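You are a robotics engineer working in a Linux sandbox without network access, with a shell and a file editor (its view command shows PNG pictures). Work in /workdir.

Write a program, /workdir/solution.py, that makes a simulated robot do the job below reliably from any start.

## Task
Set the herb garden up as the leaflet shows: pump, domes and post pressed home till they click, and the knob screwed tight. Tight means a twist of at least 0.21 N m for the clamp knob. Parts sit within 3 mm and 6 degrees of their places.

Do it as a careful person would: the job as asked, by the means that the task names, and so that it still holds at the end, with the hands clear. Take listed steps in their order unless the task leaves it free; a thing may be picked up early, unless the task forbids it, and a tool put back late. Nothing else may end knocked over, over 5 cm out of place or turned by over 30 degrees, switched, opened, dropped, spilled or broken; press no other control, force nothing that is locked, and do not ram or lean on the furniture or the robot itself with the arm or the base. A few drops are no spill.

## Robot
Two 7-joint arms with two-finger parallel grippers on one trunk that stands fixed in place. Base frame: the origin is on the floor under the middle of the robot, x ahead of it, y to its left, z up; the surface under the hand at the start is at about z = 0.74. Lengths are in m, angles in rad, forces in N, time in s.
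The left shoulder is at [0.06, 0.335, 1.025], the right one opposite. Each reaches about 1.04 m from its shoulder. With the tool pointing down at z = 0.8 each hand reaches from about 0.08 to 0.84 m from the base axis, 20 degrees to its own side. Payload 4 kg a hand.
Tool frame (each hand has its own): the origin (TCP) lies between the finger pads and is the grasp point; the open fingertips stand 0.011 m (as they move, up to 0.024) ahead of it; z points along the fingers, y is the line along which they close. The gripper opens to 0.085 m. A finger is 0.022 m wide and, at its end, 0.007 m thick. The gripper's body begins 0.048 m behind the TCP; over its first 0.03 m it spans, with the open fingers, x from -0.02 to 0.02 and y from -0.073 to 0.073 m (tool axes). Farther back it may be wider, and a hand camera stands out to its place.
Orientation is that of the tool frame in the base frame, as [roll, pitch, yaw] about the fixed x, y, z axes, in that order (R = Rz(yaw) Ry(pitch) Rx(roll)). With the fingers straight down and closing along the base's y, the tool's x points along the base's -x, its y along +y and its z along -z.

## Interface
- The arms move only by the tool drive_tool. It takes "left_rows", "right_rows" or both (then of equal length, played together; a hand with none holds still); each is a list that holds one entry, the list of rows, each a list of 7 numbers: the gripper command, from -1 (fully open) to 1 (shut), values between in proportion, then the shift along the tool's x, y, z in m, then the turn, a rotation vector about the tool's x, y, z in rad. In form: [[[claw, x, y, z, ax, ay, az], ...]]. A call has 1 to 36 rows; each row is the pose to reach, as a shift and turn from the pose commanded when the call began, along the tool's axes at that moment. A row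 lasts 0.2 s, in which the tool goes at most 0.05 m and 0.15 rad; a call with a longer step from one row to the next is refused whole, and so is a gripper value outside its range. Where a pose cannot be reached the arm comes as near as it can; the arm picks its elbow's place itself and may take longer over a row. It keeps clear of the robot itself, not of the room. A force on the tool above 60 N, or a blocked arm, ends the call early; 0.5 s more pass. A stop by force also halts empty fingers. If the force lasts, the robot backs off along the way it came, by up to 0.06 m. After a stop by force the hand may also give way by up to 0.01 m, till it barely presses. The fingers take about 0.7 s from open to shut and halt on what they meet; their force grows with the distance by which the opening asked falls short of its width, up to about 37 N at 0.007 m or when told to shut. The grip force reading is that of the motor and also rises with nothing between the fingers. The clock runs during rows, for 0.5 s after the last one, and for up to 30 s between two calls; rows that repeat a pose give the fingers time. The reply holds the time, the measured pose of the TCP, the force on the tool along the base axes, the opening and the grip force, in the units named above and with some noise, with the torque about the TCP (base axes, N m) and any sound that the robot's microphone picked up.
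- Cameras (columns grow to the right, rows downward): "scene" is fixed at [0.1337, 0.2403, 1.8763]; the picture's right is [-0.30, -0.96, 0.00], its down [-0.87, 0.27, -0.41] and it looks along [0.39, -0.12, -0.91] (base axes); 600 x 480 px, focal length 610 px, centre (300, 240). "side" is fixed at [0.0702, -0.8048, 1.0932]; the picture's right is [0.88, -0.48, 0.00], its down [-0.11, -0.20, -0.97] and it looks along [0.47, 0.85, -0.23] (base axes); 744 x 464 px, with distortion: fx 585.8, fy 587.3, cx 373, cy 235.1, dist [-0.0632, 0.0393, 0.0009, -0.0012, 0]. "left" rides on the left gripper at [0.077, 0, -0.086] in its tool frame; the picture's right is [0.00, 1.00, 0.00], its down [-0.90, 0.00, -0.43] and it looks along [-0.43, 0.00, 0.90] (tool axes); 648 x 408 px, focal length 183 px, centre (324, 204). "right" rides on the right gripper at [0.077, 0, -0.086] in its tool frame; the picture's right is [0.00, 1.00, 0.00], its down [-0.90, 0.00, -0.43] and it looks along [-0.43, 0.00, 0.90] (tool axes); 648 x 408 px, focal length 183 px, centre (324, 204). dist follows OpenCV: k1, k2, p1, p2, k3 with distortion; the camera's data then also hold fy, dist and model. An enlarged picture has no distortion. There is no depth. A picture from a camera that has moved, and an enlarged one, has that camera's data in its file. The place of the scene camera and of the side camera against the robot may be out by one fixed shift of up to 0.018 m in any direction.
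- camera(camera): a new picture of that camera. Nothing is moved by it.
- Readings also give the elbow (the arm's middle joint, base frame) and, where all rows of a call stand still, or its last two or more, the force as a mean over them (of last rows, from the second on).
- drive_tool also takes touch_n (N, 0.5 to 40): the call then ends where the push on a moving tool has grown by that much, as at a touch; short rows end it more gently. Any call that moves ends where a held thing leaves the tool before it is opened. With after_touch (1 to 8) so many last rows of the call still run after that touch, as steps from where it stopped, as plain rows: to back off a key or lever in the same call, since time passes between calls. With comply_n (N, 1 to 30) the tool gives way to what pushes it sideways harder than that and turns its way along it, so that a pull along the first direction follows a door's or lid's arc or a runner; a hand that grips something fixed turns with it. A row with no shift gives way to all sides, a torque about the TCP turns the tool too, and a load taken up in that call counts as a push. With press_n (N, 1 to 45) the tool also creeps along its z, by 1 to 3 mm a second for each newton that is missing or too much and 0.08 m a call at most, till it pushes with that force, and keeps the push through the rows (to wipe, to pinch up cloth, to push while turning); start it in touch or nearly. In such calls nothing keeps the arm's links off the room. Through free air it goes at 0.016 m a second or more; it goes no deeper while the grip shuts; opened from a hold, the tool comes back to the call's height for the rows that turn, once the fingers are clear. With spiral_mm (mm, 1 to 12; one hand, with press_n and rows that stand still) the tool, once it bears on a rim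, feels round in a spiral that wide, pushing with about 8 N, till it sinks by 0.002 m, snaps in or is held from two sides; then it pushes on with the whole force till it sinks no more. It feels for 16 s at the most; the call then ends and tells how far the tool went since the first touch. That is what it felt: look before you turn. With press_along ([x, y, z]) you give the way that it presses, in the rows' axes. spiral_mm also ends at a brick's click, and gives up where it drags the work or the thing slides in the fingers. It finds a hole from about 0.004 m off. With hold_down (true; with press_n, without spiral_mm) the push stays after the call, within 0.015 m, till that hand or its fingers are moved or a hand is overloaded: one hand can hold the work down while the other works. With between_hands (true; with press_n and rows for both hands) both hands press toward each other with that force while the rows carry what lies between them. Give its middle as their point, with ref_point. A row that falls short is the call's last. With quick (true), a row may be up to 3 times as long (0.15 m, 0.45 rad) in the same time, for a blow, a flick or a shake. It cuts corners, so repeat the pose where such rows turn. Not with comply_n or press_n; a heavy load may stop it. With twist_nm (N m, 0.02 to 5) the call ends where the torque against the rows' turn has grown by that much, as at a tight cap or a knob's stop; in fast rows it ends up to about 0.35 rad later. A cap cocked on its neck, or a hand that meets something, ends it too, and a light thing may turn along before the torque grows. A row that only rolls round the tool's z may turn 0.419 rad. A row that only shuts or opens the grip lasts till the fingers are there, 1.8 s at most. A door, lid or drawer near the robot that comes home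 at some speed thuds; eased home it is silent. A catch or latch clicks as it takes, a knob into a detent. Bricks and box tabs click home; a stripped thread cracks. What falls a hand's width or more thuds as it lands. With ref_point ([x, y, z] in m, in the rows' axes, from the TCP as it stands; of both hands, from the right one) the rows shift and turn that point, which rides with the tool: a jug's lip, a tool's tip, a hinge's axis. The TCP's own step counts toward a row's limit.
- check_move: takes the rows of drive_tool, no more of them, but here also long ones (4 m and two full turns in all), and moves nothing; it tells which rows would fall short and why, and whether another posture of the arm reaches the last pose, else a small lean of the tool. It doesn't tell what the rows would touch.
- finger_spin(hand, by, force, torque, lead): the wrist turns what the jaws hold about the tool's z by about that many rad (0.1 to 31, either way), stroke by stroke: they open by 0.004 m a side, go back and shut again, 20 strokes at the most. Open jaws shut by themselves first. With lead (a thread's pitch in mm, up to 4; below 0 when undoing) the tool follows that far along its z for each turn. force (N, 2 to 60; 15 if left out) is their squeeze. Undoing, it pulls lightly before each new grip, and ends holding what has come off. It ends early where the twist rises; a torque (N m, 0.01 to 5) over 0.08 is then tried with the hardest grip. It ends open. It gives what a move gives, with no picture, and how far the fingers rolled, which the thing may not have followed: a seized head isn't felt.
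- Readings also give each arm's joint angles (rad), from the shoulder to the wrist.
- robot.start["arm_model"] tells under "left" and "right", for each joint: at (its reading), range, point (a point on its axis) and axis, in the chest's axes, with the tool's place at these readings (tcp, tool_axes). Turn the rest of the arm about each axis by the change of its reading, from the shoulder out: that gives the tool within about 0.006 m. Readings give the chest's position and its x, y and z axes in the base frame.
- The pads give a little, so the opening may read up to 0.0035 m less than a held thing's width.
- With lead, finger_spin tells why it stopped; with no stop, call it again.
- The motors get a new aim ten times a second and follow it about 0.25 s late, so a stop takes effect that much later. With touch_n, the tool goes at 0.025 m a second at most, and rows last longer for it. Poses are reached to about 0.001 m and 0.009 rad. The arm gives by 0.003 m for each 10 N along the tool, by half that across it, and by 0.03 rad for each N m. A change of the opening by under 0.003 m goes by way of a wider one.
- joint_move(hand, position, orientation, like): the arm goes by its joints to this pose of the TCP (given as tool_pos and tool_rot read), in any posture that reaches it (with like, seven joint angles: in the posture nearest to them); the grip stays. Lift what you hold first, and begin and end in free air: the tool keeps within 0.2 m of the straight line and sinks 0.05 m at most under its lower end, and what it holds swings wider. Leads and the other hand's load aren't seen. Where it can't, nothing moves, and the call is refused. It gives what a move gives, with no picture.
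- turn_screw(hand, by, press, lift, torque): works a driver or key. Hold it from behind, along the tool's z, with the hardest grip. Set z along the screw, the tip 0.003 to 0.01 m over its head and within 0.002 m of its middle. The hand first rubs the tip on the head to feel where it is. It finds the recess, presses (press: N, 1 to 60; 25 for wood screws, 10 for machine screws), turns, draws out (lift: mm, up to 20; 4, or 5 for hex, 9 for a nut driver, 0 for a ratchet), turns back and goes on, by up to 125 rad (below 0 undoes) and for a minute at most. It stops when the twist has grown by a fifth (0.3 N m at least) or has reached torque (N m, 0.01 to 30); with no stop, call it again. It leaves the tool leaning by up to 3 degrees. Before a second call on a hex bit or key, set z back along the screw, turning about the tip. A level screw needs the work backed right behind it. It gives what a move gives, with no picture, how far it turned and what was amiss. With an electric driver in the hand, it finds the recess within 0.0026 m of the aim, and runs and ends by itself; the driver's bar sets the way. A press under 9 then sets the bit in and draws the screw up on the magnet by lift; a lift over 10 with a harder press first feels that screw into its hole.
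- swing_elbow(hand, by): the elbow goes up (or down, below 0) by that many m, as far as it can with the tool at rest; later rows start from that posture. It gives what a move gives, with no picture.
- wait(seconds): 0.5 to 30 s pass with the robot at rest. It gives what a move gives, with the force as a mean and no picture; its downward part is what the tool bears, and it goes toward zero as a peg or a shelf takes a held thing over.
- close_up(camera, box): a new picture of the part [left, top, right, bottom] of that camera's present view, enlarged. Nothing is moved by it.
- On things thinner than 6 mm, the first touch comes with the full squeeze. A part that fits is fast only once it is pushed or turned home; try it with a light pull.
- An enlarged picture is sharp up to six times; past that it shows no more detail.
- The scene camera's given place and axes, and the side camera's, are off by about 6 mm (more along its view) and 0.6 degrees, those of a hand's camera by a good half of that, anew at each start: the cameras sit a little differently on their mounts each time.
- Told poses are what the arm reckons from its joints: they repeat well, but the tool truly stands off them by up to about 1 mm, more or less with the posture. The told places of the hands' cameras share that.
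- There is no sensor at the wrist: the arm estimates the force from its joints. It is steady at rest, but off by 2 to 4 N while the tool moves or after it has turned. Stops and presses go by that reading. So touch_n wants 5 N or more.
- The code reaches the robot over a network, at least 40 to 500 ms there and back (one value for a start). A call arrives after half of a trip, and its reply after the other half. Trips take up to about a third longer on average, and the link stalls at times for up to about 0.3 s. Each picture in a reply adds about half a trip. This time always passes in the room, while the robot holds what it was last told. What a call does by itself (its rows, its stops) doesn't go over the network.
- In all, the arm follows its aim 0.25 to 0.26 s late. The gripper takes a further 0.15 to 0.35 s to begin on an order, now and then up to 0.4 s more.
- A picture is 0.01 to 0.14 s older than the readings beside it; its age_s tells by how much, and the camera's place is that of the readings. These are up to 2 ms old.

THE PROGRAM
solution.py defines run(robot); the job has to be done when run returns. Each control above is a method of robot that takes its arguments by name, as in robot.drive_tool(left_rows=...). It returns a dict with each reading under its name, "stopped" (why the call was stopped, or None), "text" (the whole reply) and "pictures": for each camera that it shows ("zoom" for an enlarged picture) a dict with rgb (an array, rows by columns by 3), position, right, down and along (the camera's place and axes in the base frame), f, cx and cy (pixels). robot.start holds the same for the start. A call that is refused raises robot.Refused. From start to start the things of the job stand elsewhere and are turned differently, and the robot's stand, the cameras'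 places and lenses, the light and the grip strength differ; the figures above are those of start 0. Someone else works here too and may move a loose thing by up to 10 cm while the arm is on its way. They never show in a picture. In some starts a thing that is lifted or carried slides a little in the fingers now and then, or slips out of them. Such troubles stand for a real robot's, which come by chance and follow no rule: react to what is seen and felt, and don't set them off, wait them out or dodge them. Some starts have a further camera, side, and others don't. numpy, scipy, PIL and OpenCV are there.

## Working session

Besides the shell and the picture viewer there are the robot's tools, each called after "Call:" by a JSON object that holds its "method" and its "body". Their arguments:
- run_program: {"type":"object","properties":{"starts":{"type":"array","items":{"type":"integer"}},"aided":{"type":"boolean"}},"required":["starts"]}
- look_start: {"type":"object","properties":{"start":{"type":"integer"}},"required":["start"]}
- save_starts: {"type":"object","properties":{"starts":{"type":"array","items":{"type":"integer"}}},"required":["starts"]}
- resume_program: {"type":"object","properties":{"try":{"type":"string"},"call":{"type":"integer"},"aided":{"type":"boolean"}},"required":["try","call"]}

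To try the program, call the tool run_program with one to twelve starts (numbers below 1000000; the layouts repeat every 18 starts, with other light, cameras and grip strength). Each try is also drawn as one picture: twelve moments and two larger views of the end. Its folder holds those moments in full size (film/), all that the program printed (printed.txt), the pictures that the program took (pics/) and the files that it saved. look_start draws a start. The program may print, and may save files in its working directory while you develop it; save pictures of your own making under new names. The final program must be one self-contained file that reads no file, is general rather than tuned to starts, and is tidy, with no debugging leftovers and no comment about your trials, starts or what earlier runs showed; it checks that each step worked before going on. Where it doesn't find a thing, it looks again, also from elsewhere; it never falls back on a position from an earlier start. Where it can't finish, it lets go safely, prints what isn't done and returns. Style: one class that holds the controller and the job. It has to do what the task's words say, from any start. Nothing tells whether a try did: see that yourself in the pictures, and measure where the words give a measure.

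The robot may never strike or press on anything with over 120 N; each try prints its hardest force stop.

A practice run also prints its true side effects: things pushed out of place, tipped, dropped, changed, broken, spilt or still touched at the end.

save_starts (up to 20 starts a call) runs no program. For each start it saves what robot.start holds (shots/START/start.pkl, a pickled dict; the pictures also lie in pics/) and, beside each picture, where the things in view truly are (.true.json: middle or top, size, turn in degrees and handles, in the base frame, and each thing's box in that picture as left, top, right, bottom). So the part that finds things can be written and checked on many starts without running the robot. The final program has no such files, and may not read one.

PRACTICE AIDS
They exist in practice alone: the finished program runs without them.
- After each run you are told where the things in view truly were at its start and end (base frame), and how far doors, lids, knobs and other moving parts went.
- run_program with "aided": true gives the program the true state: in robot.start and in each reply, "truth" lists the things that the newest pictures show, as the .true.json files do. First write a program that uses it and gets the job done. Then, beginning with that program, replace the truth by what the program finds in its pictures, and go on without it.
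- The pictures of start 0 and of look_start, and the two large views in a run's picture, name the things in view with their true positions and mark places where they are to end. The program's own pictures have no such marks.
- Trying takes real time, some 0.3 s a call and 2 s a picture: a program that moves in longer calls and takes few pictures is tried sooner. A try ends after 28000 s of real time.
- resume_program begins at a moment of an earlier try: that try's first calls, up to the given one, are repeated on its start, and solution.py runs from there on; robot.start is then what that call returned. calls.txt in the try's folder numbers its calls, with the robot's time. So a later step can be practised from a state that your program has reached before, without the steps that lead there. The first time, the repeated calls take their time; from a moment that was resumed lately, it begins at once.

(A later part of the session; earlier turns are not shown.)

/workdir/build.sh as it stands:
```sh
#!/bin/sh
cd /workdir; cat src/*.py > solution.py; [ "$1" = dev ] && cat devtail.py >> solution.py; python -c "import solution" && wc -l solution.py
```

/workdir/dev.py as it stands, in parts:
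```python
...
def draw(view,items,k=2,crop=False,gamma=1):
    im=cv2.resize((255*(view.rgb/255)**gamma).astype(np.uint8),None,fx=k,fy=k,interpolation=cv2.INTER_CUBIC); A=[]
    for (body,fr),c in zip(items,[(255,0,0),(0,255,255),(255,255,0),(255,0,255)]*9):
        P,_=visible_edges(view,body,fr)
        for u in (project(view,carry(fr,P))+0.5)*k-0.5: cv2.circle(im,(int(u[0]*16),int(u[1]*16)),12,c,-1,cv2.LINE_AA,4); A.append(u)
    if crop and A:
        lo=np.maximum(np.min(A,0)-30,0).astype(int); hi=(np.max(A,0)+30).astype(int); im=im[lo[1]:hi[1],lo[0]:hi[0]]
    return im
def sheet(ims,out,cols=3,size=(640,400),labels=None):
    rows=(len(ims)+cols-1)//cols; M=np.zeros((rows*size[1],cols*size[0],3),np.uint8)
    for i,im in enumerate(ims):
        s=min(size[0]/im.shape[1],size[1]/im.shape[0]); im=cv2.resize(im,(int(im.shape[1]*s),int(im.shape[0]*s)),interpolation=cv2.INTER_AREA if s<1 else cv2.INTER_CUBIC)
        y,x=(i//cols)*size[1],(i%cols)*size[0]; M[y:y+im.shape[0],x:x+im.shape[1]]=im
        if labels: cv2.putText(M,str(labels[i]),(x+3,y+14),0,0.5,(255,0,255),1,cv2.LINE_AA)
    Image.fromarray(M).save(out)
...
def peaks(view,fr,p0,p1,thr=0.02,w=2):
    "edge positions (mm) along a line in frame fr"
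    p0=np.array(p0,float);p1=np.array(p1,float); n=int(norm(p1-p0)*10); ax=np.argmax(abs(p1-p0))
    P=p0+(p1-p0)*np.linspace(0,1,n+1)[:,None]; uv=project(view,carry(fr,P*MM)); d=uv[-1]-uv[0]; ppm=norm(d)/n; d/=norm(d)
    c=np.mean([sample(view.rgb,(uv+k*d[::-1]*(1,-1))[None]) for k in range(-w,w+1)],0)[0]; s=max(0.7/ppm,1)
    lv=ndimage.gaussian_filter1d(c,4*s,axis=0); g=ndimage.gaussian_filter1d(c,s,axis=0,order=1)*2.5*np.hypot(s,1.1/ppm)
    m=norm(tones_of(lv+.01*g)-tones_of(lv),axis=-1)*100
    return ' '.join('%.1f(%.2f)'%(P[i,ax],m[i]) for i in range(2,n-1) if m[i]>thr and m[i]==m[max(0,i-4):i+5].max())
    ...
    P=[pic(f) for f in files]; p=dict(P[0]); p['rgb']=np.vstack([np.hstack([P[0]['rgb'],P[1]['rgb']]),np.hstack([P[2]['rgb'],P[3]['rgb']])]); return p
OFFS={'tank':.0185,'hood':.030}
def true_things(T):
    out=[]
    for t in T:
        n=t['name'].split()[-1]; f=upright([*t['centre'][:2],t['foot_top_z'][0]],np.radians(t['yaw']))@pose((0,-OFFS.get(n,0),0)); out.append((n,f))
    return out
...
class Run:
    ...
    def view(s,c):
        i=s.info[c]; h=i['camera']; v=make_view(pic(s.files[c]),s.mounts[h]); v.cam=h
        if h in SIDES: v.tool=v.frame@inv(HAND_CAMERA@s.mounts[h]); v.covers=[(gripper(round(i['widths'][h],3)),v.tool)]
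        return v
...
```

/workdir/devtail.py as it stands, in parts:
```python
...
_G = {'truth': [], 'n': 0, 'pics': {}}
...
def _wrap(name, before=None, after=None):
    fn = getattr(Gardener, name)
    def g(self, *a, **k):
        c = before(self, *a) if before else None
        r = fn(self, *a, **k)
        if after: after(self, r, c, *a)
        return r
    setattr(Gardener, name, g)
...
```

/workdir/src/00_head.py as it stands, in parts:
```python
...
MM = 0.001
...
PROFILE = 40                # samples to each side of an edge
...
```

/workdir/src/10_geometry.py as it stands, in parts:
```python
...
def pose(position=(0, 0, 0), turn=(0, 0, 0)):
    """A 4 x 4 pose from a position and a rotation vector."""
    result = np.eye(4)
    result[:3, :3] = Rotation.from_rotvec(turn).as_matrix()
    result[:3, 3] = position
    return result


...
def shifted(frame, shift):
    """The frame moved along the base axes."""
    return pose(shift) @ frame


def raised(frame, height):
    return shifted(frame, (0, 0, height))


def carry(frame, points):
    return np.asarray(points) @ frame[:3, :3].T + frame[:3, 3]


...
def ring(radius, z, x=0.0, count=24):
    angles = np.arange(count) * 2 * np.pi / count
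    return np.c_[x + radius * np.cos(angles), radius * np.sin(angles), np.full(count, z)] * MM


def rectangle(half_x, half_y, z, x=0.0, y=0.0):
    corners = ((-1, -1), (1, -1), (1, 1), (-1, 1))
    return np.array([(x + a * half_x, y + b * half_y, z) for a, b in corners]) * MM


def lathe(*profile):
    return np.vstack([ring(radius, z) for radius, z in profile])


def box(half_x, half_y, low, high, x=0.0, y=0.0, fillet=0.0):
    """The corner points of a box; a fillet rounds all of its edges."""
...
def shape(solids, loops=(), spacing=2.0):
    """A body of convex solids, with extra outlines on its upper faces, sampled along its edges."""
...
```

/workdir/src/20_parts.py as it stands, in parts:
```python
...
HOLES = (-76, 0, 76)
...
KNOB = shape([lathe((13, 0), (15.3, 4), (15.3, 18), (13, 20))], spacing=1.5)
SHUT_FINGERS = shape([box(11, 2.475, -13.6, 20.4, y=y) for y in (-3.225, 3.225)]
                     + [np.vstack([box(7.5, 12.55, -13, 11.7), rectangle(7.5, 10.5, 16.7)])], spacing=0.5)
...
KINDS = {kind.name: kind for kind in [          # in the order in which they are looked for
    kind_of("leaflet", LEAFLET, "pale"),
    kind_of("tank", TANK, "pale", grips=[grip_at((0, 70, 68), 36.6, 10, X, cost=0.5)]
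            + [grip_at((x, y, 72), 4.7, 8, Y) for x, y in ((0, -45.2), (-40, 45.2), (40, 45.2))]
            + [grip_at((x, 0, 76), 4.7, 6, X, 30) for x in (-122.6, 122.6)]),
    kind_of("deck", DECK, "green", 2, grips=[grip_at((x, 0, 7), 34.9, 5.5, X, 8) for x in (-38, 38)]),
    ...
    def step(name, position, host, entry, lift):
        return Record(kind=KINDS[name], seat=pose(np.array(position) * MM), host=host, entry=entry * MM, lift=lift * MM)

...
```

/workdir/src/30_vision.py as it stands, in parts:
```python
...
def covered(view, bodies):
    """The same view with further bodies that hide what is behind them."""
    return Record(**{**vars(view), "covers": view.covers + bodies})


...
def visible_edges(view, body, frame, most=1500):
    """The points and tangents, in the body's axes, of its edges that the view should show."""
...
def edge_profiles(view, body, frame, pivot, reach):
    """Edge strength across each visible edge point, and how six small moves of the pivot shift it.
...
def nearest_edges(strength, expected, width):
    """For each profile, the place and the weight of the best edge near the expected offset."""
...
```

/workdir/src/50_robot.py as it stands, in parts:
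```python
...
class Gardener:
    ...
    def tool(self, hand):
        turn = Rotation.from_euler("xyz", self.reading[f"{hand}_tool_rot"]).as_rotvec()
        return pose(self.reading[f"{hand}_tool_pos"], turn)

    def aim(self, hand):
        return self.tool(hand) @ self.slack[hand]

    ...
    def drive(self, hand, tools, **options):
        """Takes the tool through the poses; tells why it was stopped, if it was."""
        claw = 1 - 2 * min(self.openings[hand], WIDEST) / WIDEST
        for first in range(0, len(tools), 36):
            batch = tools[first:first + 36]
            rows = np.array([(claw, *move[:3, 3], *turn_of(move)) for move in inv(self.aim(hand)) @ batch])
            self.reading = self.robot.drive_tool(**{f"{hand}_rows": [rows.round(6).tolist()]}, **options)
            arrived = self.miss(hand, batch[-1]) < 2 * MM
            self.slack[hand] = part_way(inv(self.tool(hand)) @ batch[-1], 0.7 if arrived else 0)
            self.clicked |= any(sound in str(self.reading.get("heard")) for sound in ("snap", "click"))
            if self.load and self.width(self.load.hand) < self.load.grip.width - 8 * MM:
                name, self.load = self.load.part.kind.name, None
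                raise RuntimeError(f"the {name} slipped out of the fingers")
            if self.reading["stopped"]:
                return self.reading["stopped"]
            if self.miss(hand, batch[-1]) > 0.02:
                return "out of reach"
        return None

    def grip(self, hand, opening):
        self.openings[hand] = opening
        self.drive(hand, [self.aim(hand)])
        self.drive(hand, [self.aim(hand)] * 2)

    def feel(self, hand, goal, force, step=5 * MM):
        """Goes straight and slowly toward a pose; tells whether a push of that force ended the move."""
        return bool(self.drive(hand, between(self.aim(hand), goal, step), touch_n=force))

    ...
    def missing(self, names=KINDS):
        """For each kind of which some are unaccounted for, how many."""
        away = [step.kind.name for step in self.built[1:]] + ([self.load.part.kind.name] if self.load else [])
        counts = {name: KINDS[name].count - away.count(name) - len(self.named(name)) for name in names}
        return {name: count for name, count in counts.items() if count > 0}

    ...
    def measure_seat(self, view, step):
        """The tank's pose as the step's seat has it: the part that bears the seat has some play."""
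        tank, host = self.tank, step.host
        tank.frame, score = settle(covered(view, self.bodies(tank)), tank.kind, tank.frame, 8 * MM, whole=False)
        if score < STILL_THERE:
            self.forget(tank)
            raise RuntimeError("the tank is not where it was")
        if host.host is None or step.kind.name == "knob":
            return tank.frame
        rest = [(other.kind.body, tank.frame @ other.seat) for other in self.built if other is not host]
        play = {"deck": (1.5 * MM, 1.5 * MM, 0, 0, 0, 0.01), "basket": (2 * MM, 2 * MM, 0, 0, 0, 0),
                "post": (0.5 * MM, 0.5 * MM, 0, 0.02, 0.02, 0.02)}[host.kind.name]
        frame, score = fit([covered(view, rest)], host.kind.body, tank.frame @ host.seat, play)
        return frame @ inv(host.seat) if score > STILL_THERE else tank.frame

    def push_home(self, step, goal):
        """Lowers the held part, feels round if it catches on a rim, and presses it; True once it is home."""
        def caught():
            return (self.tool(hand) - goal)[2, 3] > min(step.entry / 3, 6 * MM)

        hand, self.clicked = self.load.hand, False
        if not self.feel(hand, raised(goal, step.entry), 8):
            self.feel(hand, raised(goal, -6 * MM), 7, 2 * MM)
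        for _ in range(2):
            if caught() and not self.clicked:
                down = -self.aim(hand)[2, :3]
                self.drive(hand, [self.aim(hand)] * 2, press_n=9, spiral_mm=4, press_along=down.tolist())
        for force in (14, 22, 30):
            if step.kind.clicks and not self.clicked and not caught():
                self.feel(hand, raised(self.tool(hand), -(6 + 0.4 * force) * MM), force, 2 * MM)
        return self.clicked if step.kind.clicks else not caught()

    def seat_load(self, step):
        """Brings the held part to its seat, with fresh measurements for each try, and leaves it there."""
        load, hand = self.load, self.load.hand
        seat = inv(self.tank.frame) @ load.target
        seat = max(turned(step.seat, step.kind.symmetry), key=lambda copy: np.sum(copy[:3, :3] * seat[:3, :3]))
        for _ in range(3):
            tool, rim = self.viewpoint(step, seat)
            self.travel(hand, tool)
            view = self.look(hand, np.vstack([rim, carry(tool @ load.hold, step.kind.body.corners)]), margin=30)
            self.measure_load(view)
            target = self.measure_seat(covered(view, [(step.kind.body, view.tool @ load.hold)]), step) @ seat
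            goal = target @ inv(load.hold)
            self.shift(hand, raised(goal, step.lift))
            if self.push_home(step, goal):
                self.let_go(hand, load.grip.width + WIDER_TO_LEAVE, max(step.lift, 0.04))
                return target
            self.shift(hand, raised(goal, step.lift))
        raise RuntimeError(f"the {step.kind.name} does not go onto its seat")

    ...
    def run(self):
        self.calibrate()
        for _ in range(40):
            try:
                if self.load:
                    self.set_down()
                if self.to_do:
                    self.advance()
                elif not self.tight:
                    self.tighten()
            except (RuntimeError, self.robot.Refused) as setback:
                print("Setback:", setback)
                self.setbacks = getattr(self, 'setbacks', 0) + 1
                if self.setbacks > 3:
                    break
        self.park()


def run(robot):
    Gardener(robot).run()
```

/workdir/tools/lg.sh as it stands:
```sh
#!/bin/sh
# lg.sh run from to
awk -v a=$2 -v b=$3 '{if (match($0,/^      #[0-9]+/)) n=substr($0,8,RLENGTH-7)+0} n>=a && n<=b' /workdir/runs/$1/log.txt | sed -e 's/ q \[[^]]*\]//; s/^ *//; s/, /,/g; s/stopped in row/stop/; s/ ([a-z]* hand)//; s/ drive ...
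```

View /workdir/v/s.png

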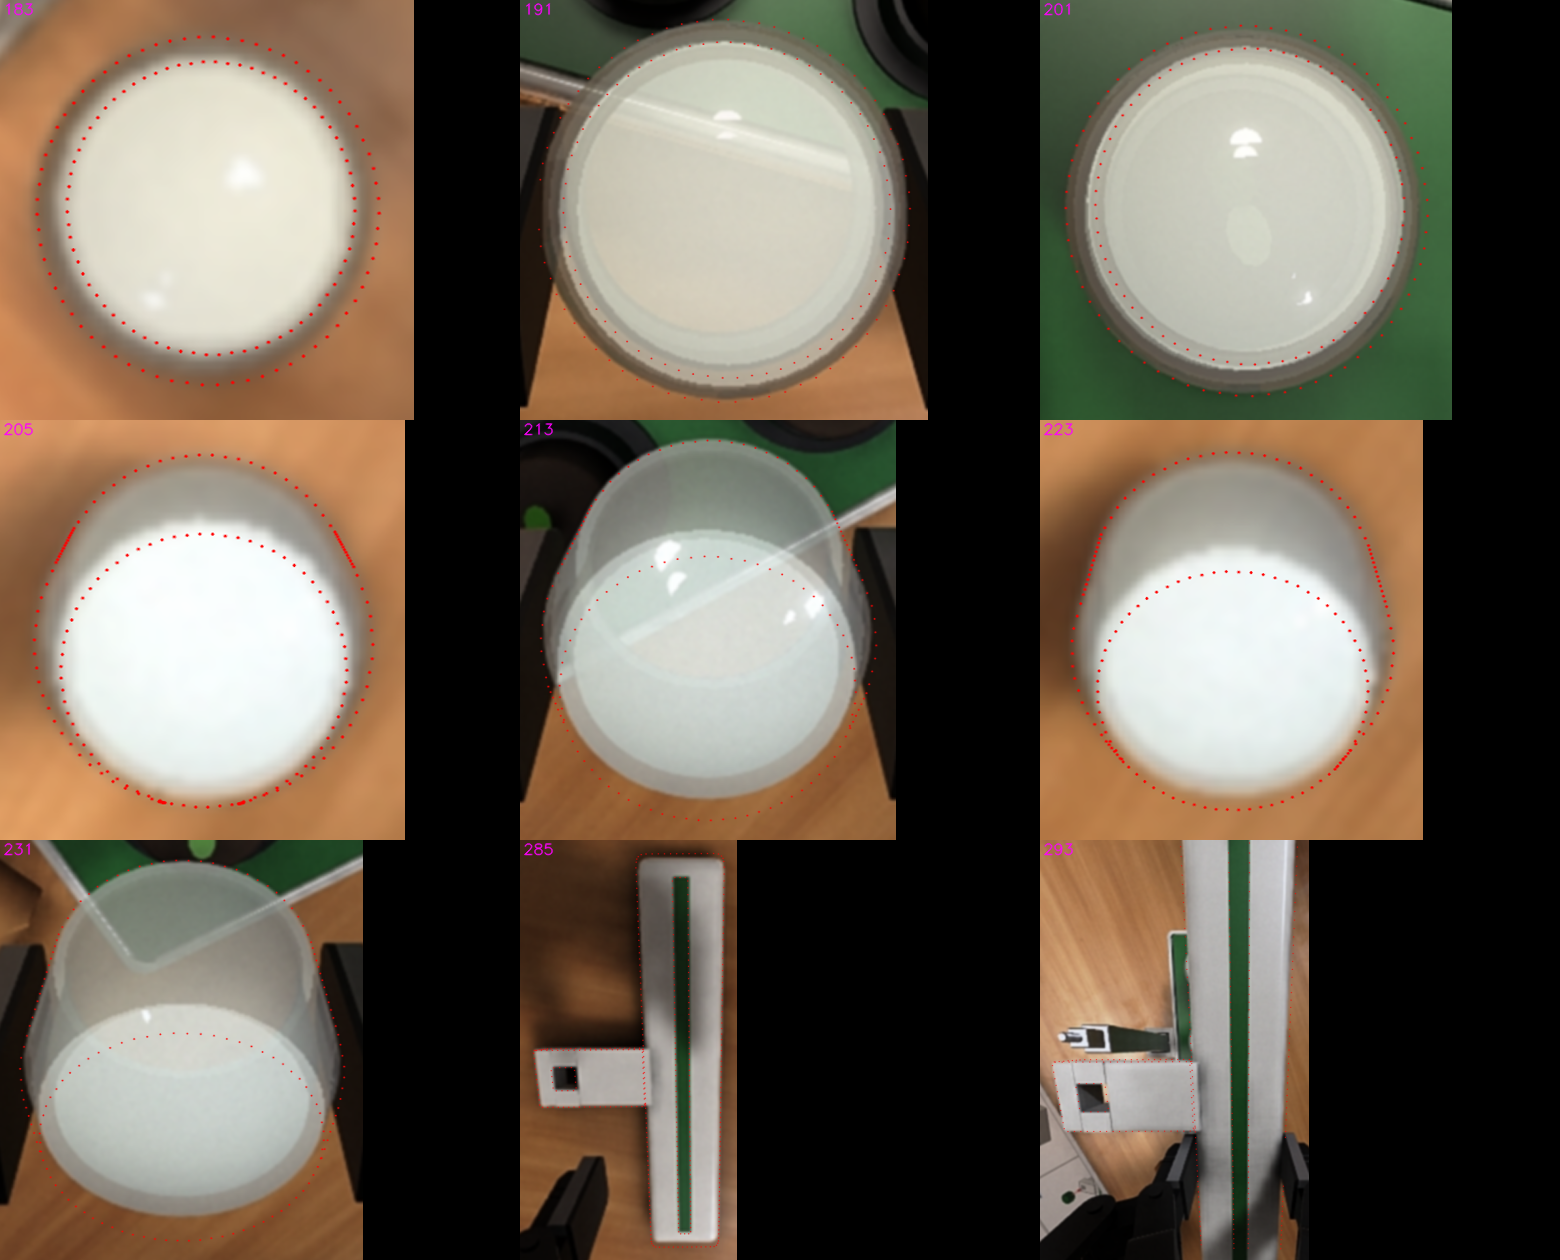

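```bash
cd /workdir && cat > tools/refit.py <<'EOF'
import sys; sys.path.insert(0,'/workdir')
from dev import *
from scipy.spatial import cKDTree
def cases(runs,name,maxd=0.42,most=40,only=None):
    out=[]
    for R in runs:
        for c,i in R.info.items():
            if i['camera']=='scene' or (only and not only(i)): continue
            T=[(n,f,t['tilt']) for (n,f),t in zip(true_things(i['truth']),i['truth'])]
            if not any(n==name for n,_,_ in T): continue
            p=json.load(open(R.files[c][:-4]+'.json'))
            for n,f,tl in T:
                d=norm(carry(f,KINDS[name].body.middle)-p['position'])
                if n==name and tl<=1 and d<maxd and d/p['f']<0.0011: out.append((d/p['f'],R,c,f,[(KINDS[m].body,g) for m,g,t in T if g is not f and m in KINDS and m!='leaflet' and norm((g-f)[:3,3])<0.3]))
    out.sort(key=lambda o:o[0]); res=[]
    for _,R,c,f,cov in out:
        v=covered(R.view(c),cov); v.c=c; v.tones=None
        if len(visible_edges(v,KINDS[name].body,f)[0])>30: res.append([v,f,np.zeros(6)])
        if len(res)>=most: break
    return res
def refit(C,model,P,iters=(1.6,1.0,0.7,0.5,0.4,0.4),round_=False):
    names=list(P); x=np.array([P[k] for k in names],float); x0=x.copy(); sig=np.array([.8*MM,.8*MM,.5*MM,.005,.005,1e-6 if round_ else .008])
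    for tol in iters:
        body=model(**dict(zip(names,x))); D=[]
        for k in range(len(x)):
            b=model(**dict(zip(names,x+0.01*np.eye(len(x))[k]))); d=(b.points[cKDTree(b.points).query(body.points)[1]]-body.points)/0.01; d[norm(d,axis=1)>5*MM]=0; D.append(d)
        D=np.array(D); tree=cKDTree(body.points); H=np.eye(len(x))*0.3; g=0.3*(x0-x); keep=[]; sc=[]
        for case in C:
            v,f0,m=case; piv=f0@pose(body.middle); f=piv@pose(m[:3],m[3:])@inv(piv)@f0
            pts,tan=visible_edges(v,body,f); reach=5*MM
            st,rates=edge_profiles(v,body,f,f@pose(body.middle),reach)
            if len(pts)<10: continue
            w=tol*MM/reach*PROFILE; off,wt=nearest_edges(st,np.zeros(len(st)),w); sc.append(wt.mean()); wt=wt*min(1,60/len(wt))
            idx=tree.query(pts)[1]; A=np.einsum('knj,nj->nk',D[:,idx],rates[:,:3])/w; B=rates*sig/w; r=off/w
            M=inv((B.T*wt)@B+np.eye(6)); BA=(B.T*wt)@A; Br=(B.T*wt)@r-m/sig
            H+=(A.T*wt)@A-BA.T@M@BA; g+=(A.T*wt)@r-BA.T@M@Br; keep.append((case,M,BA,Br))
        dx=np.linalg.solve(H,g); x+=dx
        for case,M,BA,Br in keep: case[2]=case[2]+sig*(M@(Br-BA@dx))
    print(len(C),'views score %.3f'%np.mean(sc),' '.join('%s=%.2f(%.2f)'%(n,a,s) for n,a,s in zip(names,x,np.sqrt(np.diag(inv(H))))),'mean shift',(np.mean([c[2][:3] for c in C],0)/MM).round(2),flush=True)
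    return model(**dict(zip(names,x)))
def show(C,body,n=6,k=3):
    ims=[]
    for v,f0,m in C[::max(len(C)//n,1)][:n]:
        piv=f0@pose(body.middle); ims.append(draw(v,[(body,piv@pose(m[:3],m[3:])@inv(piv)@f0)],k,True,1.0))
    return ims
EOF
cat > /tmp/a.py <<'EOF'
import sys; sys.path.insert(0,'/workdir/tools')
from refit import *
RS=[Run('016_start0'),Run('016_start2')]
C=cases(RS,'dome'); refit(C,lambda r0,r1,z1,r2,z2: shape([lathe((r0,0),(r1,z1),(r2,z2))]),dict(r0=25.2,r1=25.3,z1=28,r2=21.8,z2=36),round_=True)
C=cases(RS,'knob'); refit(C,lambda r0,r1,z1,z2,r2,z3: shape([lathe((r0,0),(r1,z1),(r1,z2),(r2,z3))],spacing=1.5),dict(r0=13,r1=15.1,z1=4,z2=18,r2=13,z3=20),round_=True)
C=cases(RS,'plug',only=lambda i:len(i['built'])<9); refit(C,lambda r0,r1,z1,z2,r2,z3: shape([lathe((r0,0),(r1,z1),(r1,z2),(r2,z3))]),dict(r0=12,r1=16.5,z1=26,z2=56,r2=14.5,z3=58),round_=True)
C=cases(RS,'basket',only=lambda i:len(i['built'])<9); refit(C,lambda r0,r1,z1,r2,z2,z3,r3,r4,r5,z5: shape([lathe((r0,0),(r1,z1),(r1,z2)),lathe((r2,z2),(r2,z3)),lathe((r3,z3),(r3,48),(r4,50))],[ring(r5,z5)]),dict(r0=15.8,r1=21,z1=29,r2=27,z2=35,z3=38,r3=21.2,r4=20,r5=18,z5=50),round_=True)
C=cases(RS,'pump'); refit(C,lambda a,b,h,r: shape([box(a,b,0,h,fillet=1.5),lathe((r,h),(r,30))],spacing=1),dict(a=16,b=13,h=20,r=4))
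C=cases(RS,'deck'); refit(C,lambda a,b,r,p: shape([box(a,b,0,12)],[ring(r,12,x) for x in (-p,0,p)],spacing=3),dict(a=119,b=42,r=21.3,p=76))
C=cases(RS,'post'); refit(C,lambda a,h,b,h2,r,h3: shape([box(a,a,0,h),box(b,b,h,h2),lathe((r,h2),(r,h3))]),dict(a=10,h=170,b=6,h2=189,r=2.6,h3=203))
C=cases(RS,'hood'); refit(C,lambda a,b,w,y0,y1,s,t,hh,hy: shape([box(a,b,0,20,fillet=4),box(w,(y1-y0)/2,0,20,y=(y1+y0)/2)],[rectangle(s,t,20),rectangle(hh,hh,20,y=hy)],spacing=3),dict(a=110,b=22,w=16,y0=20,y1=82,s=98.5,t=3.8,hh=6.5,hy=66.8))
def tank(a,b,ai,bi,s,sy,m,cx,ca,cb,cz):
    return shape([box(a-3,(b-bi)/2,0,80,y=k*(b+bi)/2,fillet=1.5) for k in (-1,1)]+[box((a-ai)/2,b-3,0,80,x=k*(a+ai)/2,fillet=1.5) for k in (-1,1)]+[box(122,45,0,8),box(s,s,0,80,y=sy)],[rectangle(m,m,80,y=sy),rectangle(ca,cb,cz,x=cx)],spacing=3)
C=cases(RS,'tank',only=lambda i:len(i['built'])<4,most=30); b=refit(C,tank,dict(a=125,b=47.7,ai=120.8,bi=43.5,s=18.3,sy=66.8,m=12,cx=-37.5,ca=19.5,cb=16.5,cz=14))
sheet(show(C,b,4,2),'v/s.png',2,(800,500))
EOF
time python /tmp/a.py
```

```text
40 views score 0.821 r0=25.10(0.04) r1=25.09(0.03) z1=25.68(0.18) r2=21.14(0.02) z2=35.21(0.11) mean shift [ 0.06 -0.14 -0.01]
3 views score 0.795 r0=13.00(1.83) r1=15.09(0.10) z1=4.20(0.95) z2=17.97(0.82) r2=13.11(0.10) z3=20.44(0.80) mean shift [-0.11 -0.06  0.02]
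13 views score 0.836 r0=11.71(0.10) r1=16.34(0.04) z1=26.33(0.43) z2=56.97(0.39) r2=16.25(0.04) z3=57.29(0.21) mean shift [0.41 0.12 0.03]
36 views score 0.793 r0=15.83(0.12) r1=21.26(0.58) z1=28.95(1.80) r2=26.54(0.02) z2=36.10(0.13) z3=38.85(0.09) r3=21.08(0.03) r4=20.09(0.03) r5=18.08(0.03) z5=50.01(0.09) mean shift [-0.14  0.02  0.03]
13 views score 0.716 a=15.89(0.03) b=12.95(0.05) h=20.34(0.15) r=3.66(0.04) mean shift [0.29 0.07 0.02]
32 views score 0.852 a=119.26(0.07) b=42.04(0.03) r=21.67(0.03) p=75.19(0.07) mean shift [ 0.04  0.03 -0.05]
17 views score 0.490 a=9.78(0.03) h=168.93(0.69) b=5.55(0.07) h2=189.03(0.65) r=2.69(0.08) h3=203.00(1.83) mean shift [-0.08 -0.01 -0.  ]
4 views score 0.824 a=107.92(0.25) b=21.46(0.06) w=15.98(0.09) y0=18.58(0.21) y1=81.98(0.24) s=97.66(0.31) t=3.66(0.05) hh=6.46(0.16) hy=66.07(0.25) mean shift [ 0.51  0.12 -0.19]
24 views score 0.707 a=124.96(0.07) b=47.80(0.04) ai=120.41(0.15) bi=43.35(0.05) s=18.10(0.03) sy=66.31(0.06) m=12.26(0.06) cx=-37.68(0.11) ca=19.61(0.09) cb=16.44(0.11) cz=13.33(0.31) mean shift [-0.1   1.03  0.07]
real	0m48.218s
user	0m46.943s
sys	0m0.734s
```

View /workdir/v/s.png

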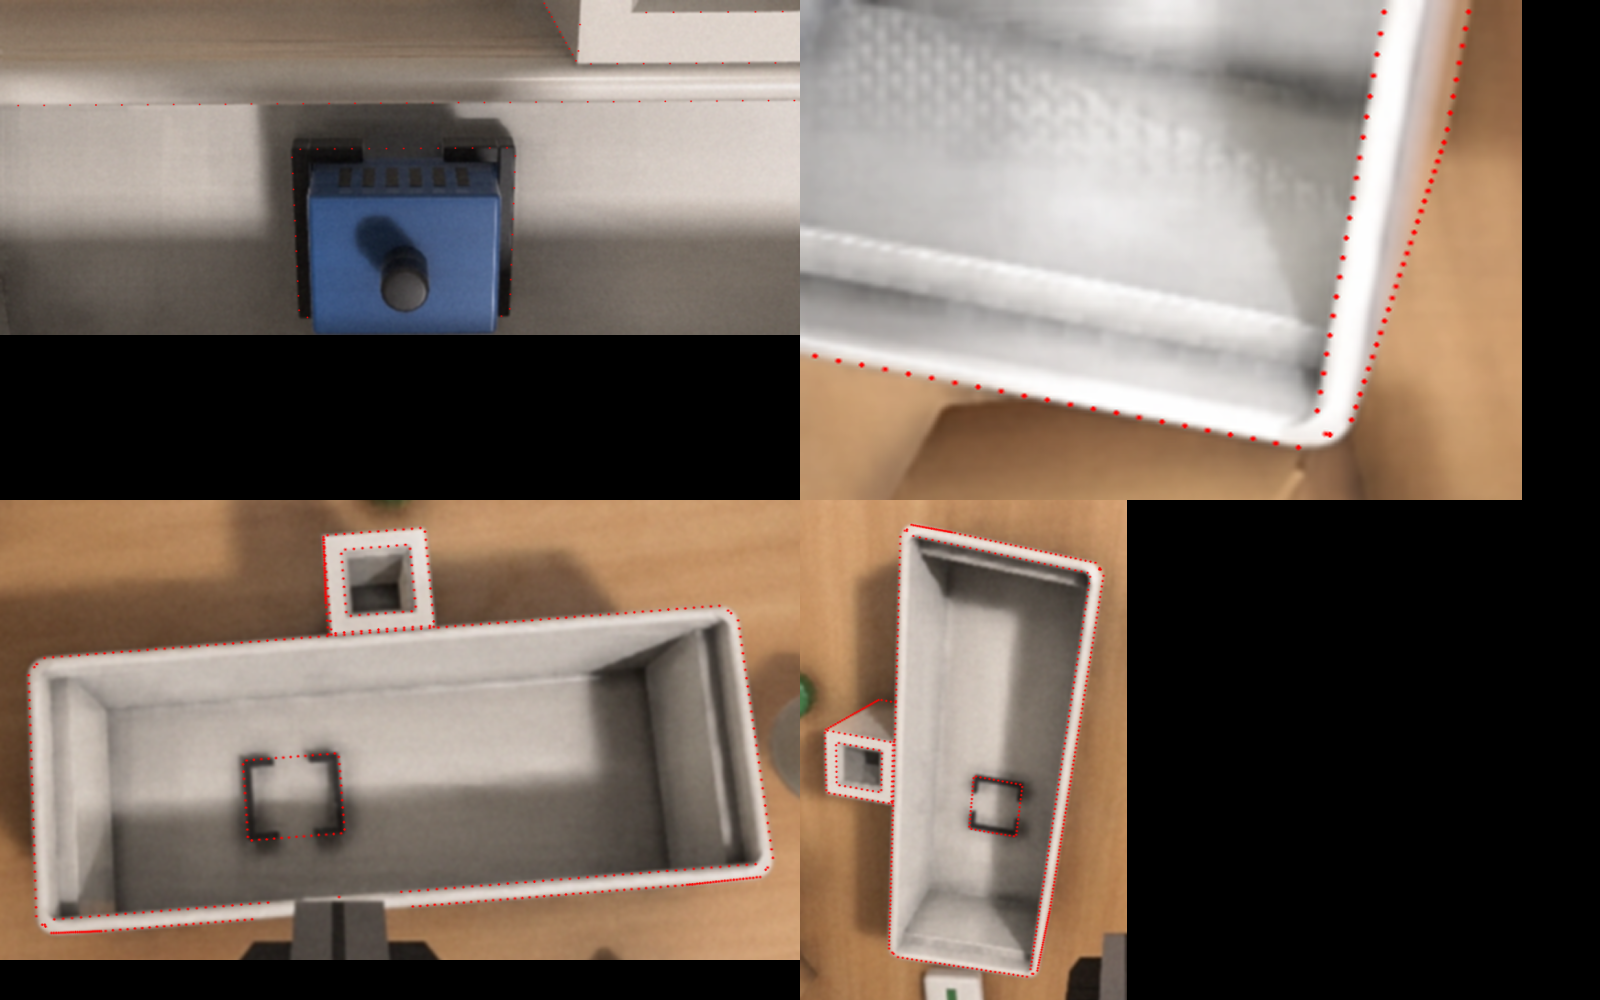

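```bash
cd /workdir && cat > tools/ed.py <<'EOF'
class F:
    def __init__(s,p): s.p='/workdir/'+p; s.s=open(s.p).read()
    def __enter__(s): return s
    def __exit__(s,t,*a):
        if t is None: open(s.p,'w').write(s.s)
    def rep(s,a,b):
        assert s.s.count(a)==1,(s.s.count(a),a); s.s=s.s.replace(a,b)
    def span(s,a,b,new):
        i=s.s.index(a); j=s.s.index(b,i) if b else len(s.s); s.s=s.s[:i]+new+s.s[j:]
EOF
sed -i "s/'tank':.0185/'tank':.018/" dev.py
python - <<'EOF'
import sys; sys.path.insert(0,'tools')
from ed import F
with F('src/20_parts.py') as f:
    f.span('HOLES = ','SHUT_FINGERS','''HOLES = (-75, 0, 75)
SOCKET = 66.1
TANK = shape([box(122, 2.25, 0, 80, y=y, fillet=1.5) for y in (-45.6, 45.6)]
             + [box(2.3, 44.8, 0, 80, x=x, fillet=1.5) for x in (-122.7, 122.7)]
             + [box(122, 45, 0, 8), box(18.1, 18.1, 0, 80, y=SOCKET)],
             [rectangle(12.3, 12.3, 80, y=SOCKET), rectangle(19.6, 16.5, 13.3, x=-37.5)], spacing=3)
PUMP = shape([box(15.9, 13, 0, 20.2, fillet=1.5), lathe((3.7, 20.2), (3.7, 30))], spacing=0.9)
DECK = shape([box(119.2, 42, 0, 12)], [ring(21.7, 12, x) for x in HOLES], spacing=3)
BASKET = shape([lathe((15.8, 0), (21.2, 29), (21.2, 36)), lathe((26.5, 36), (26.5, 38.9)),
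                lathe((21.1, 38.9), (21.1, 48), (20.1, 50))], [ring(18.1, 50)])
PLUG = shape([lathe((11.7, 0), (16.35, 26), (16.3, 57.5))])
DOME = shape([lathe((25.1, 0), (25.1, 25.7), (21.15, 35.2))])
POST = shape([box(9.9, 9.9, 0, 169.5), box(5.7, 5.7, 169.5, 189), lathe((2.7, 189), (2.7, 203))])
BLOCK = shape([box(33, 33, 0, 34, fillet=4)])
HOOD = shape([box(108.5, 21.6, 0, 20, fillet=4), box(16, 31.6, 0, 20, y=50.4)],
             [rectangle(98, 3.7, 20), rectangle(6.5, 6.5, 20, y=SOCKET)], spacing=3)
KNOB = shape([lathe((13, 0), (15.05, 4), (15.05, 18), (13.05, 20))], spacing=1.5)
''')
    f.rep('((0, -45.2), (-40, 45.2), (40, 45.2))','((0, -45.6), (-40, 45.6), (40, 45.6))')
with F('src/50_robot.py') as f:
    f.rep('self.load.grip.width - 8 * MM','self.load.grip.width - 5 * MM')
    f.rep('"post": (0.5 * MM, 0.5 * MM, 0, 0.02, 0.02, 0.02)}','"post": (1.5 * MM, 1.5 * MM, 0, 0, 0, 0)}')
    f.rep(' or step.kind.name == "knob"','')
    f.span('    def push_home','    def seat_load','''    def push_home(self, step, goal):
        """Lowers the held part, feels round if it catches on a rim, and presses it; True once it is home."""
        def caught():
            return not self.clicked and (self.tool(hand) - goal)[2, 3] > min(step.entry / 3, 6 * MM)

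        hand, self.clicked = self.load.hand, False
        if not self.feel(hand, raised(goal, step.entry), 8, 3 * MM):
            self.feel(hand, raised(goal, -6 * MM), 7, 1.5 * MM)
        if step.kind.body.radius < 0.06 and caught():
            down = -self.aim(hand)[2, :3]
            self.drive(hand, [self.aim(hand)] * 2, press_n=9, spiral_mm=4, press_along=down.tolist())
        for k in range(1, 15):      # a long part would lever the hand round if it were slid: it is lifted between tries
            if step.kind.body.radius > 0.06 and caught():
                beside = shifted(goal, 0.75 * MM * k ** 0.5 * np.array([np.cos(2.4 * k), np.sin(2.4 * k), 0]))
                lifted = raised(self.tool(hand), 3 * MM)
                above = raised(beside, (lifted - goal)[2, 3])
                self.drive(hand, [lifted, lifted, above])
                self.feel(hand, raised(beside, -6 * MM), 10 if step.kind.clicks else 7, 1.5 * MM)
        for force in (14, 22, 30):
            if step.kind.clicks and not self.clicked and not caught():
                self.feel(hand, raised(self.tool(hand), -(6 + 0.4 * force) * MM), force, 2 * MM)
        return self.clicked if step.kind.clicks else not caught()

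''')
    f.rep('if self.setbacks > 3:','if self.setbacks > 12 or "not found" in str(setback):')
    f.rep('for _ in range(40):','for _ in range(60):')
with F('devtail.py') as f:
    f.rep('def run(robot):','''def _scene(s, r, c):
    if s.calibrated or s.mounts['scene'][0, 3]:
        print('  TRUTH', s.missing(), *[(t['name'].split()[-1], t['centre'], t['tilt'], t['foot_top_z'][0]) for t in _G['truth'] if t['name'].split()[-1] in s.missing() or t['tilt'] > 4 and 'leaf' not in t['name']])
_wrap('scene_picture', None, _scene)
def run(robot):''')
EOF
./build.sh dev
```

```text
1366 solution.py
```

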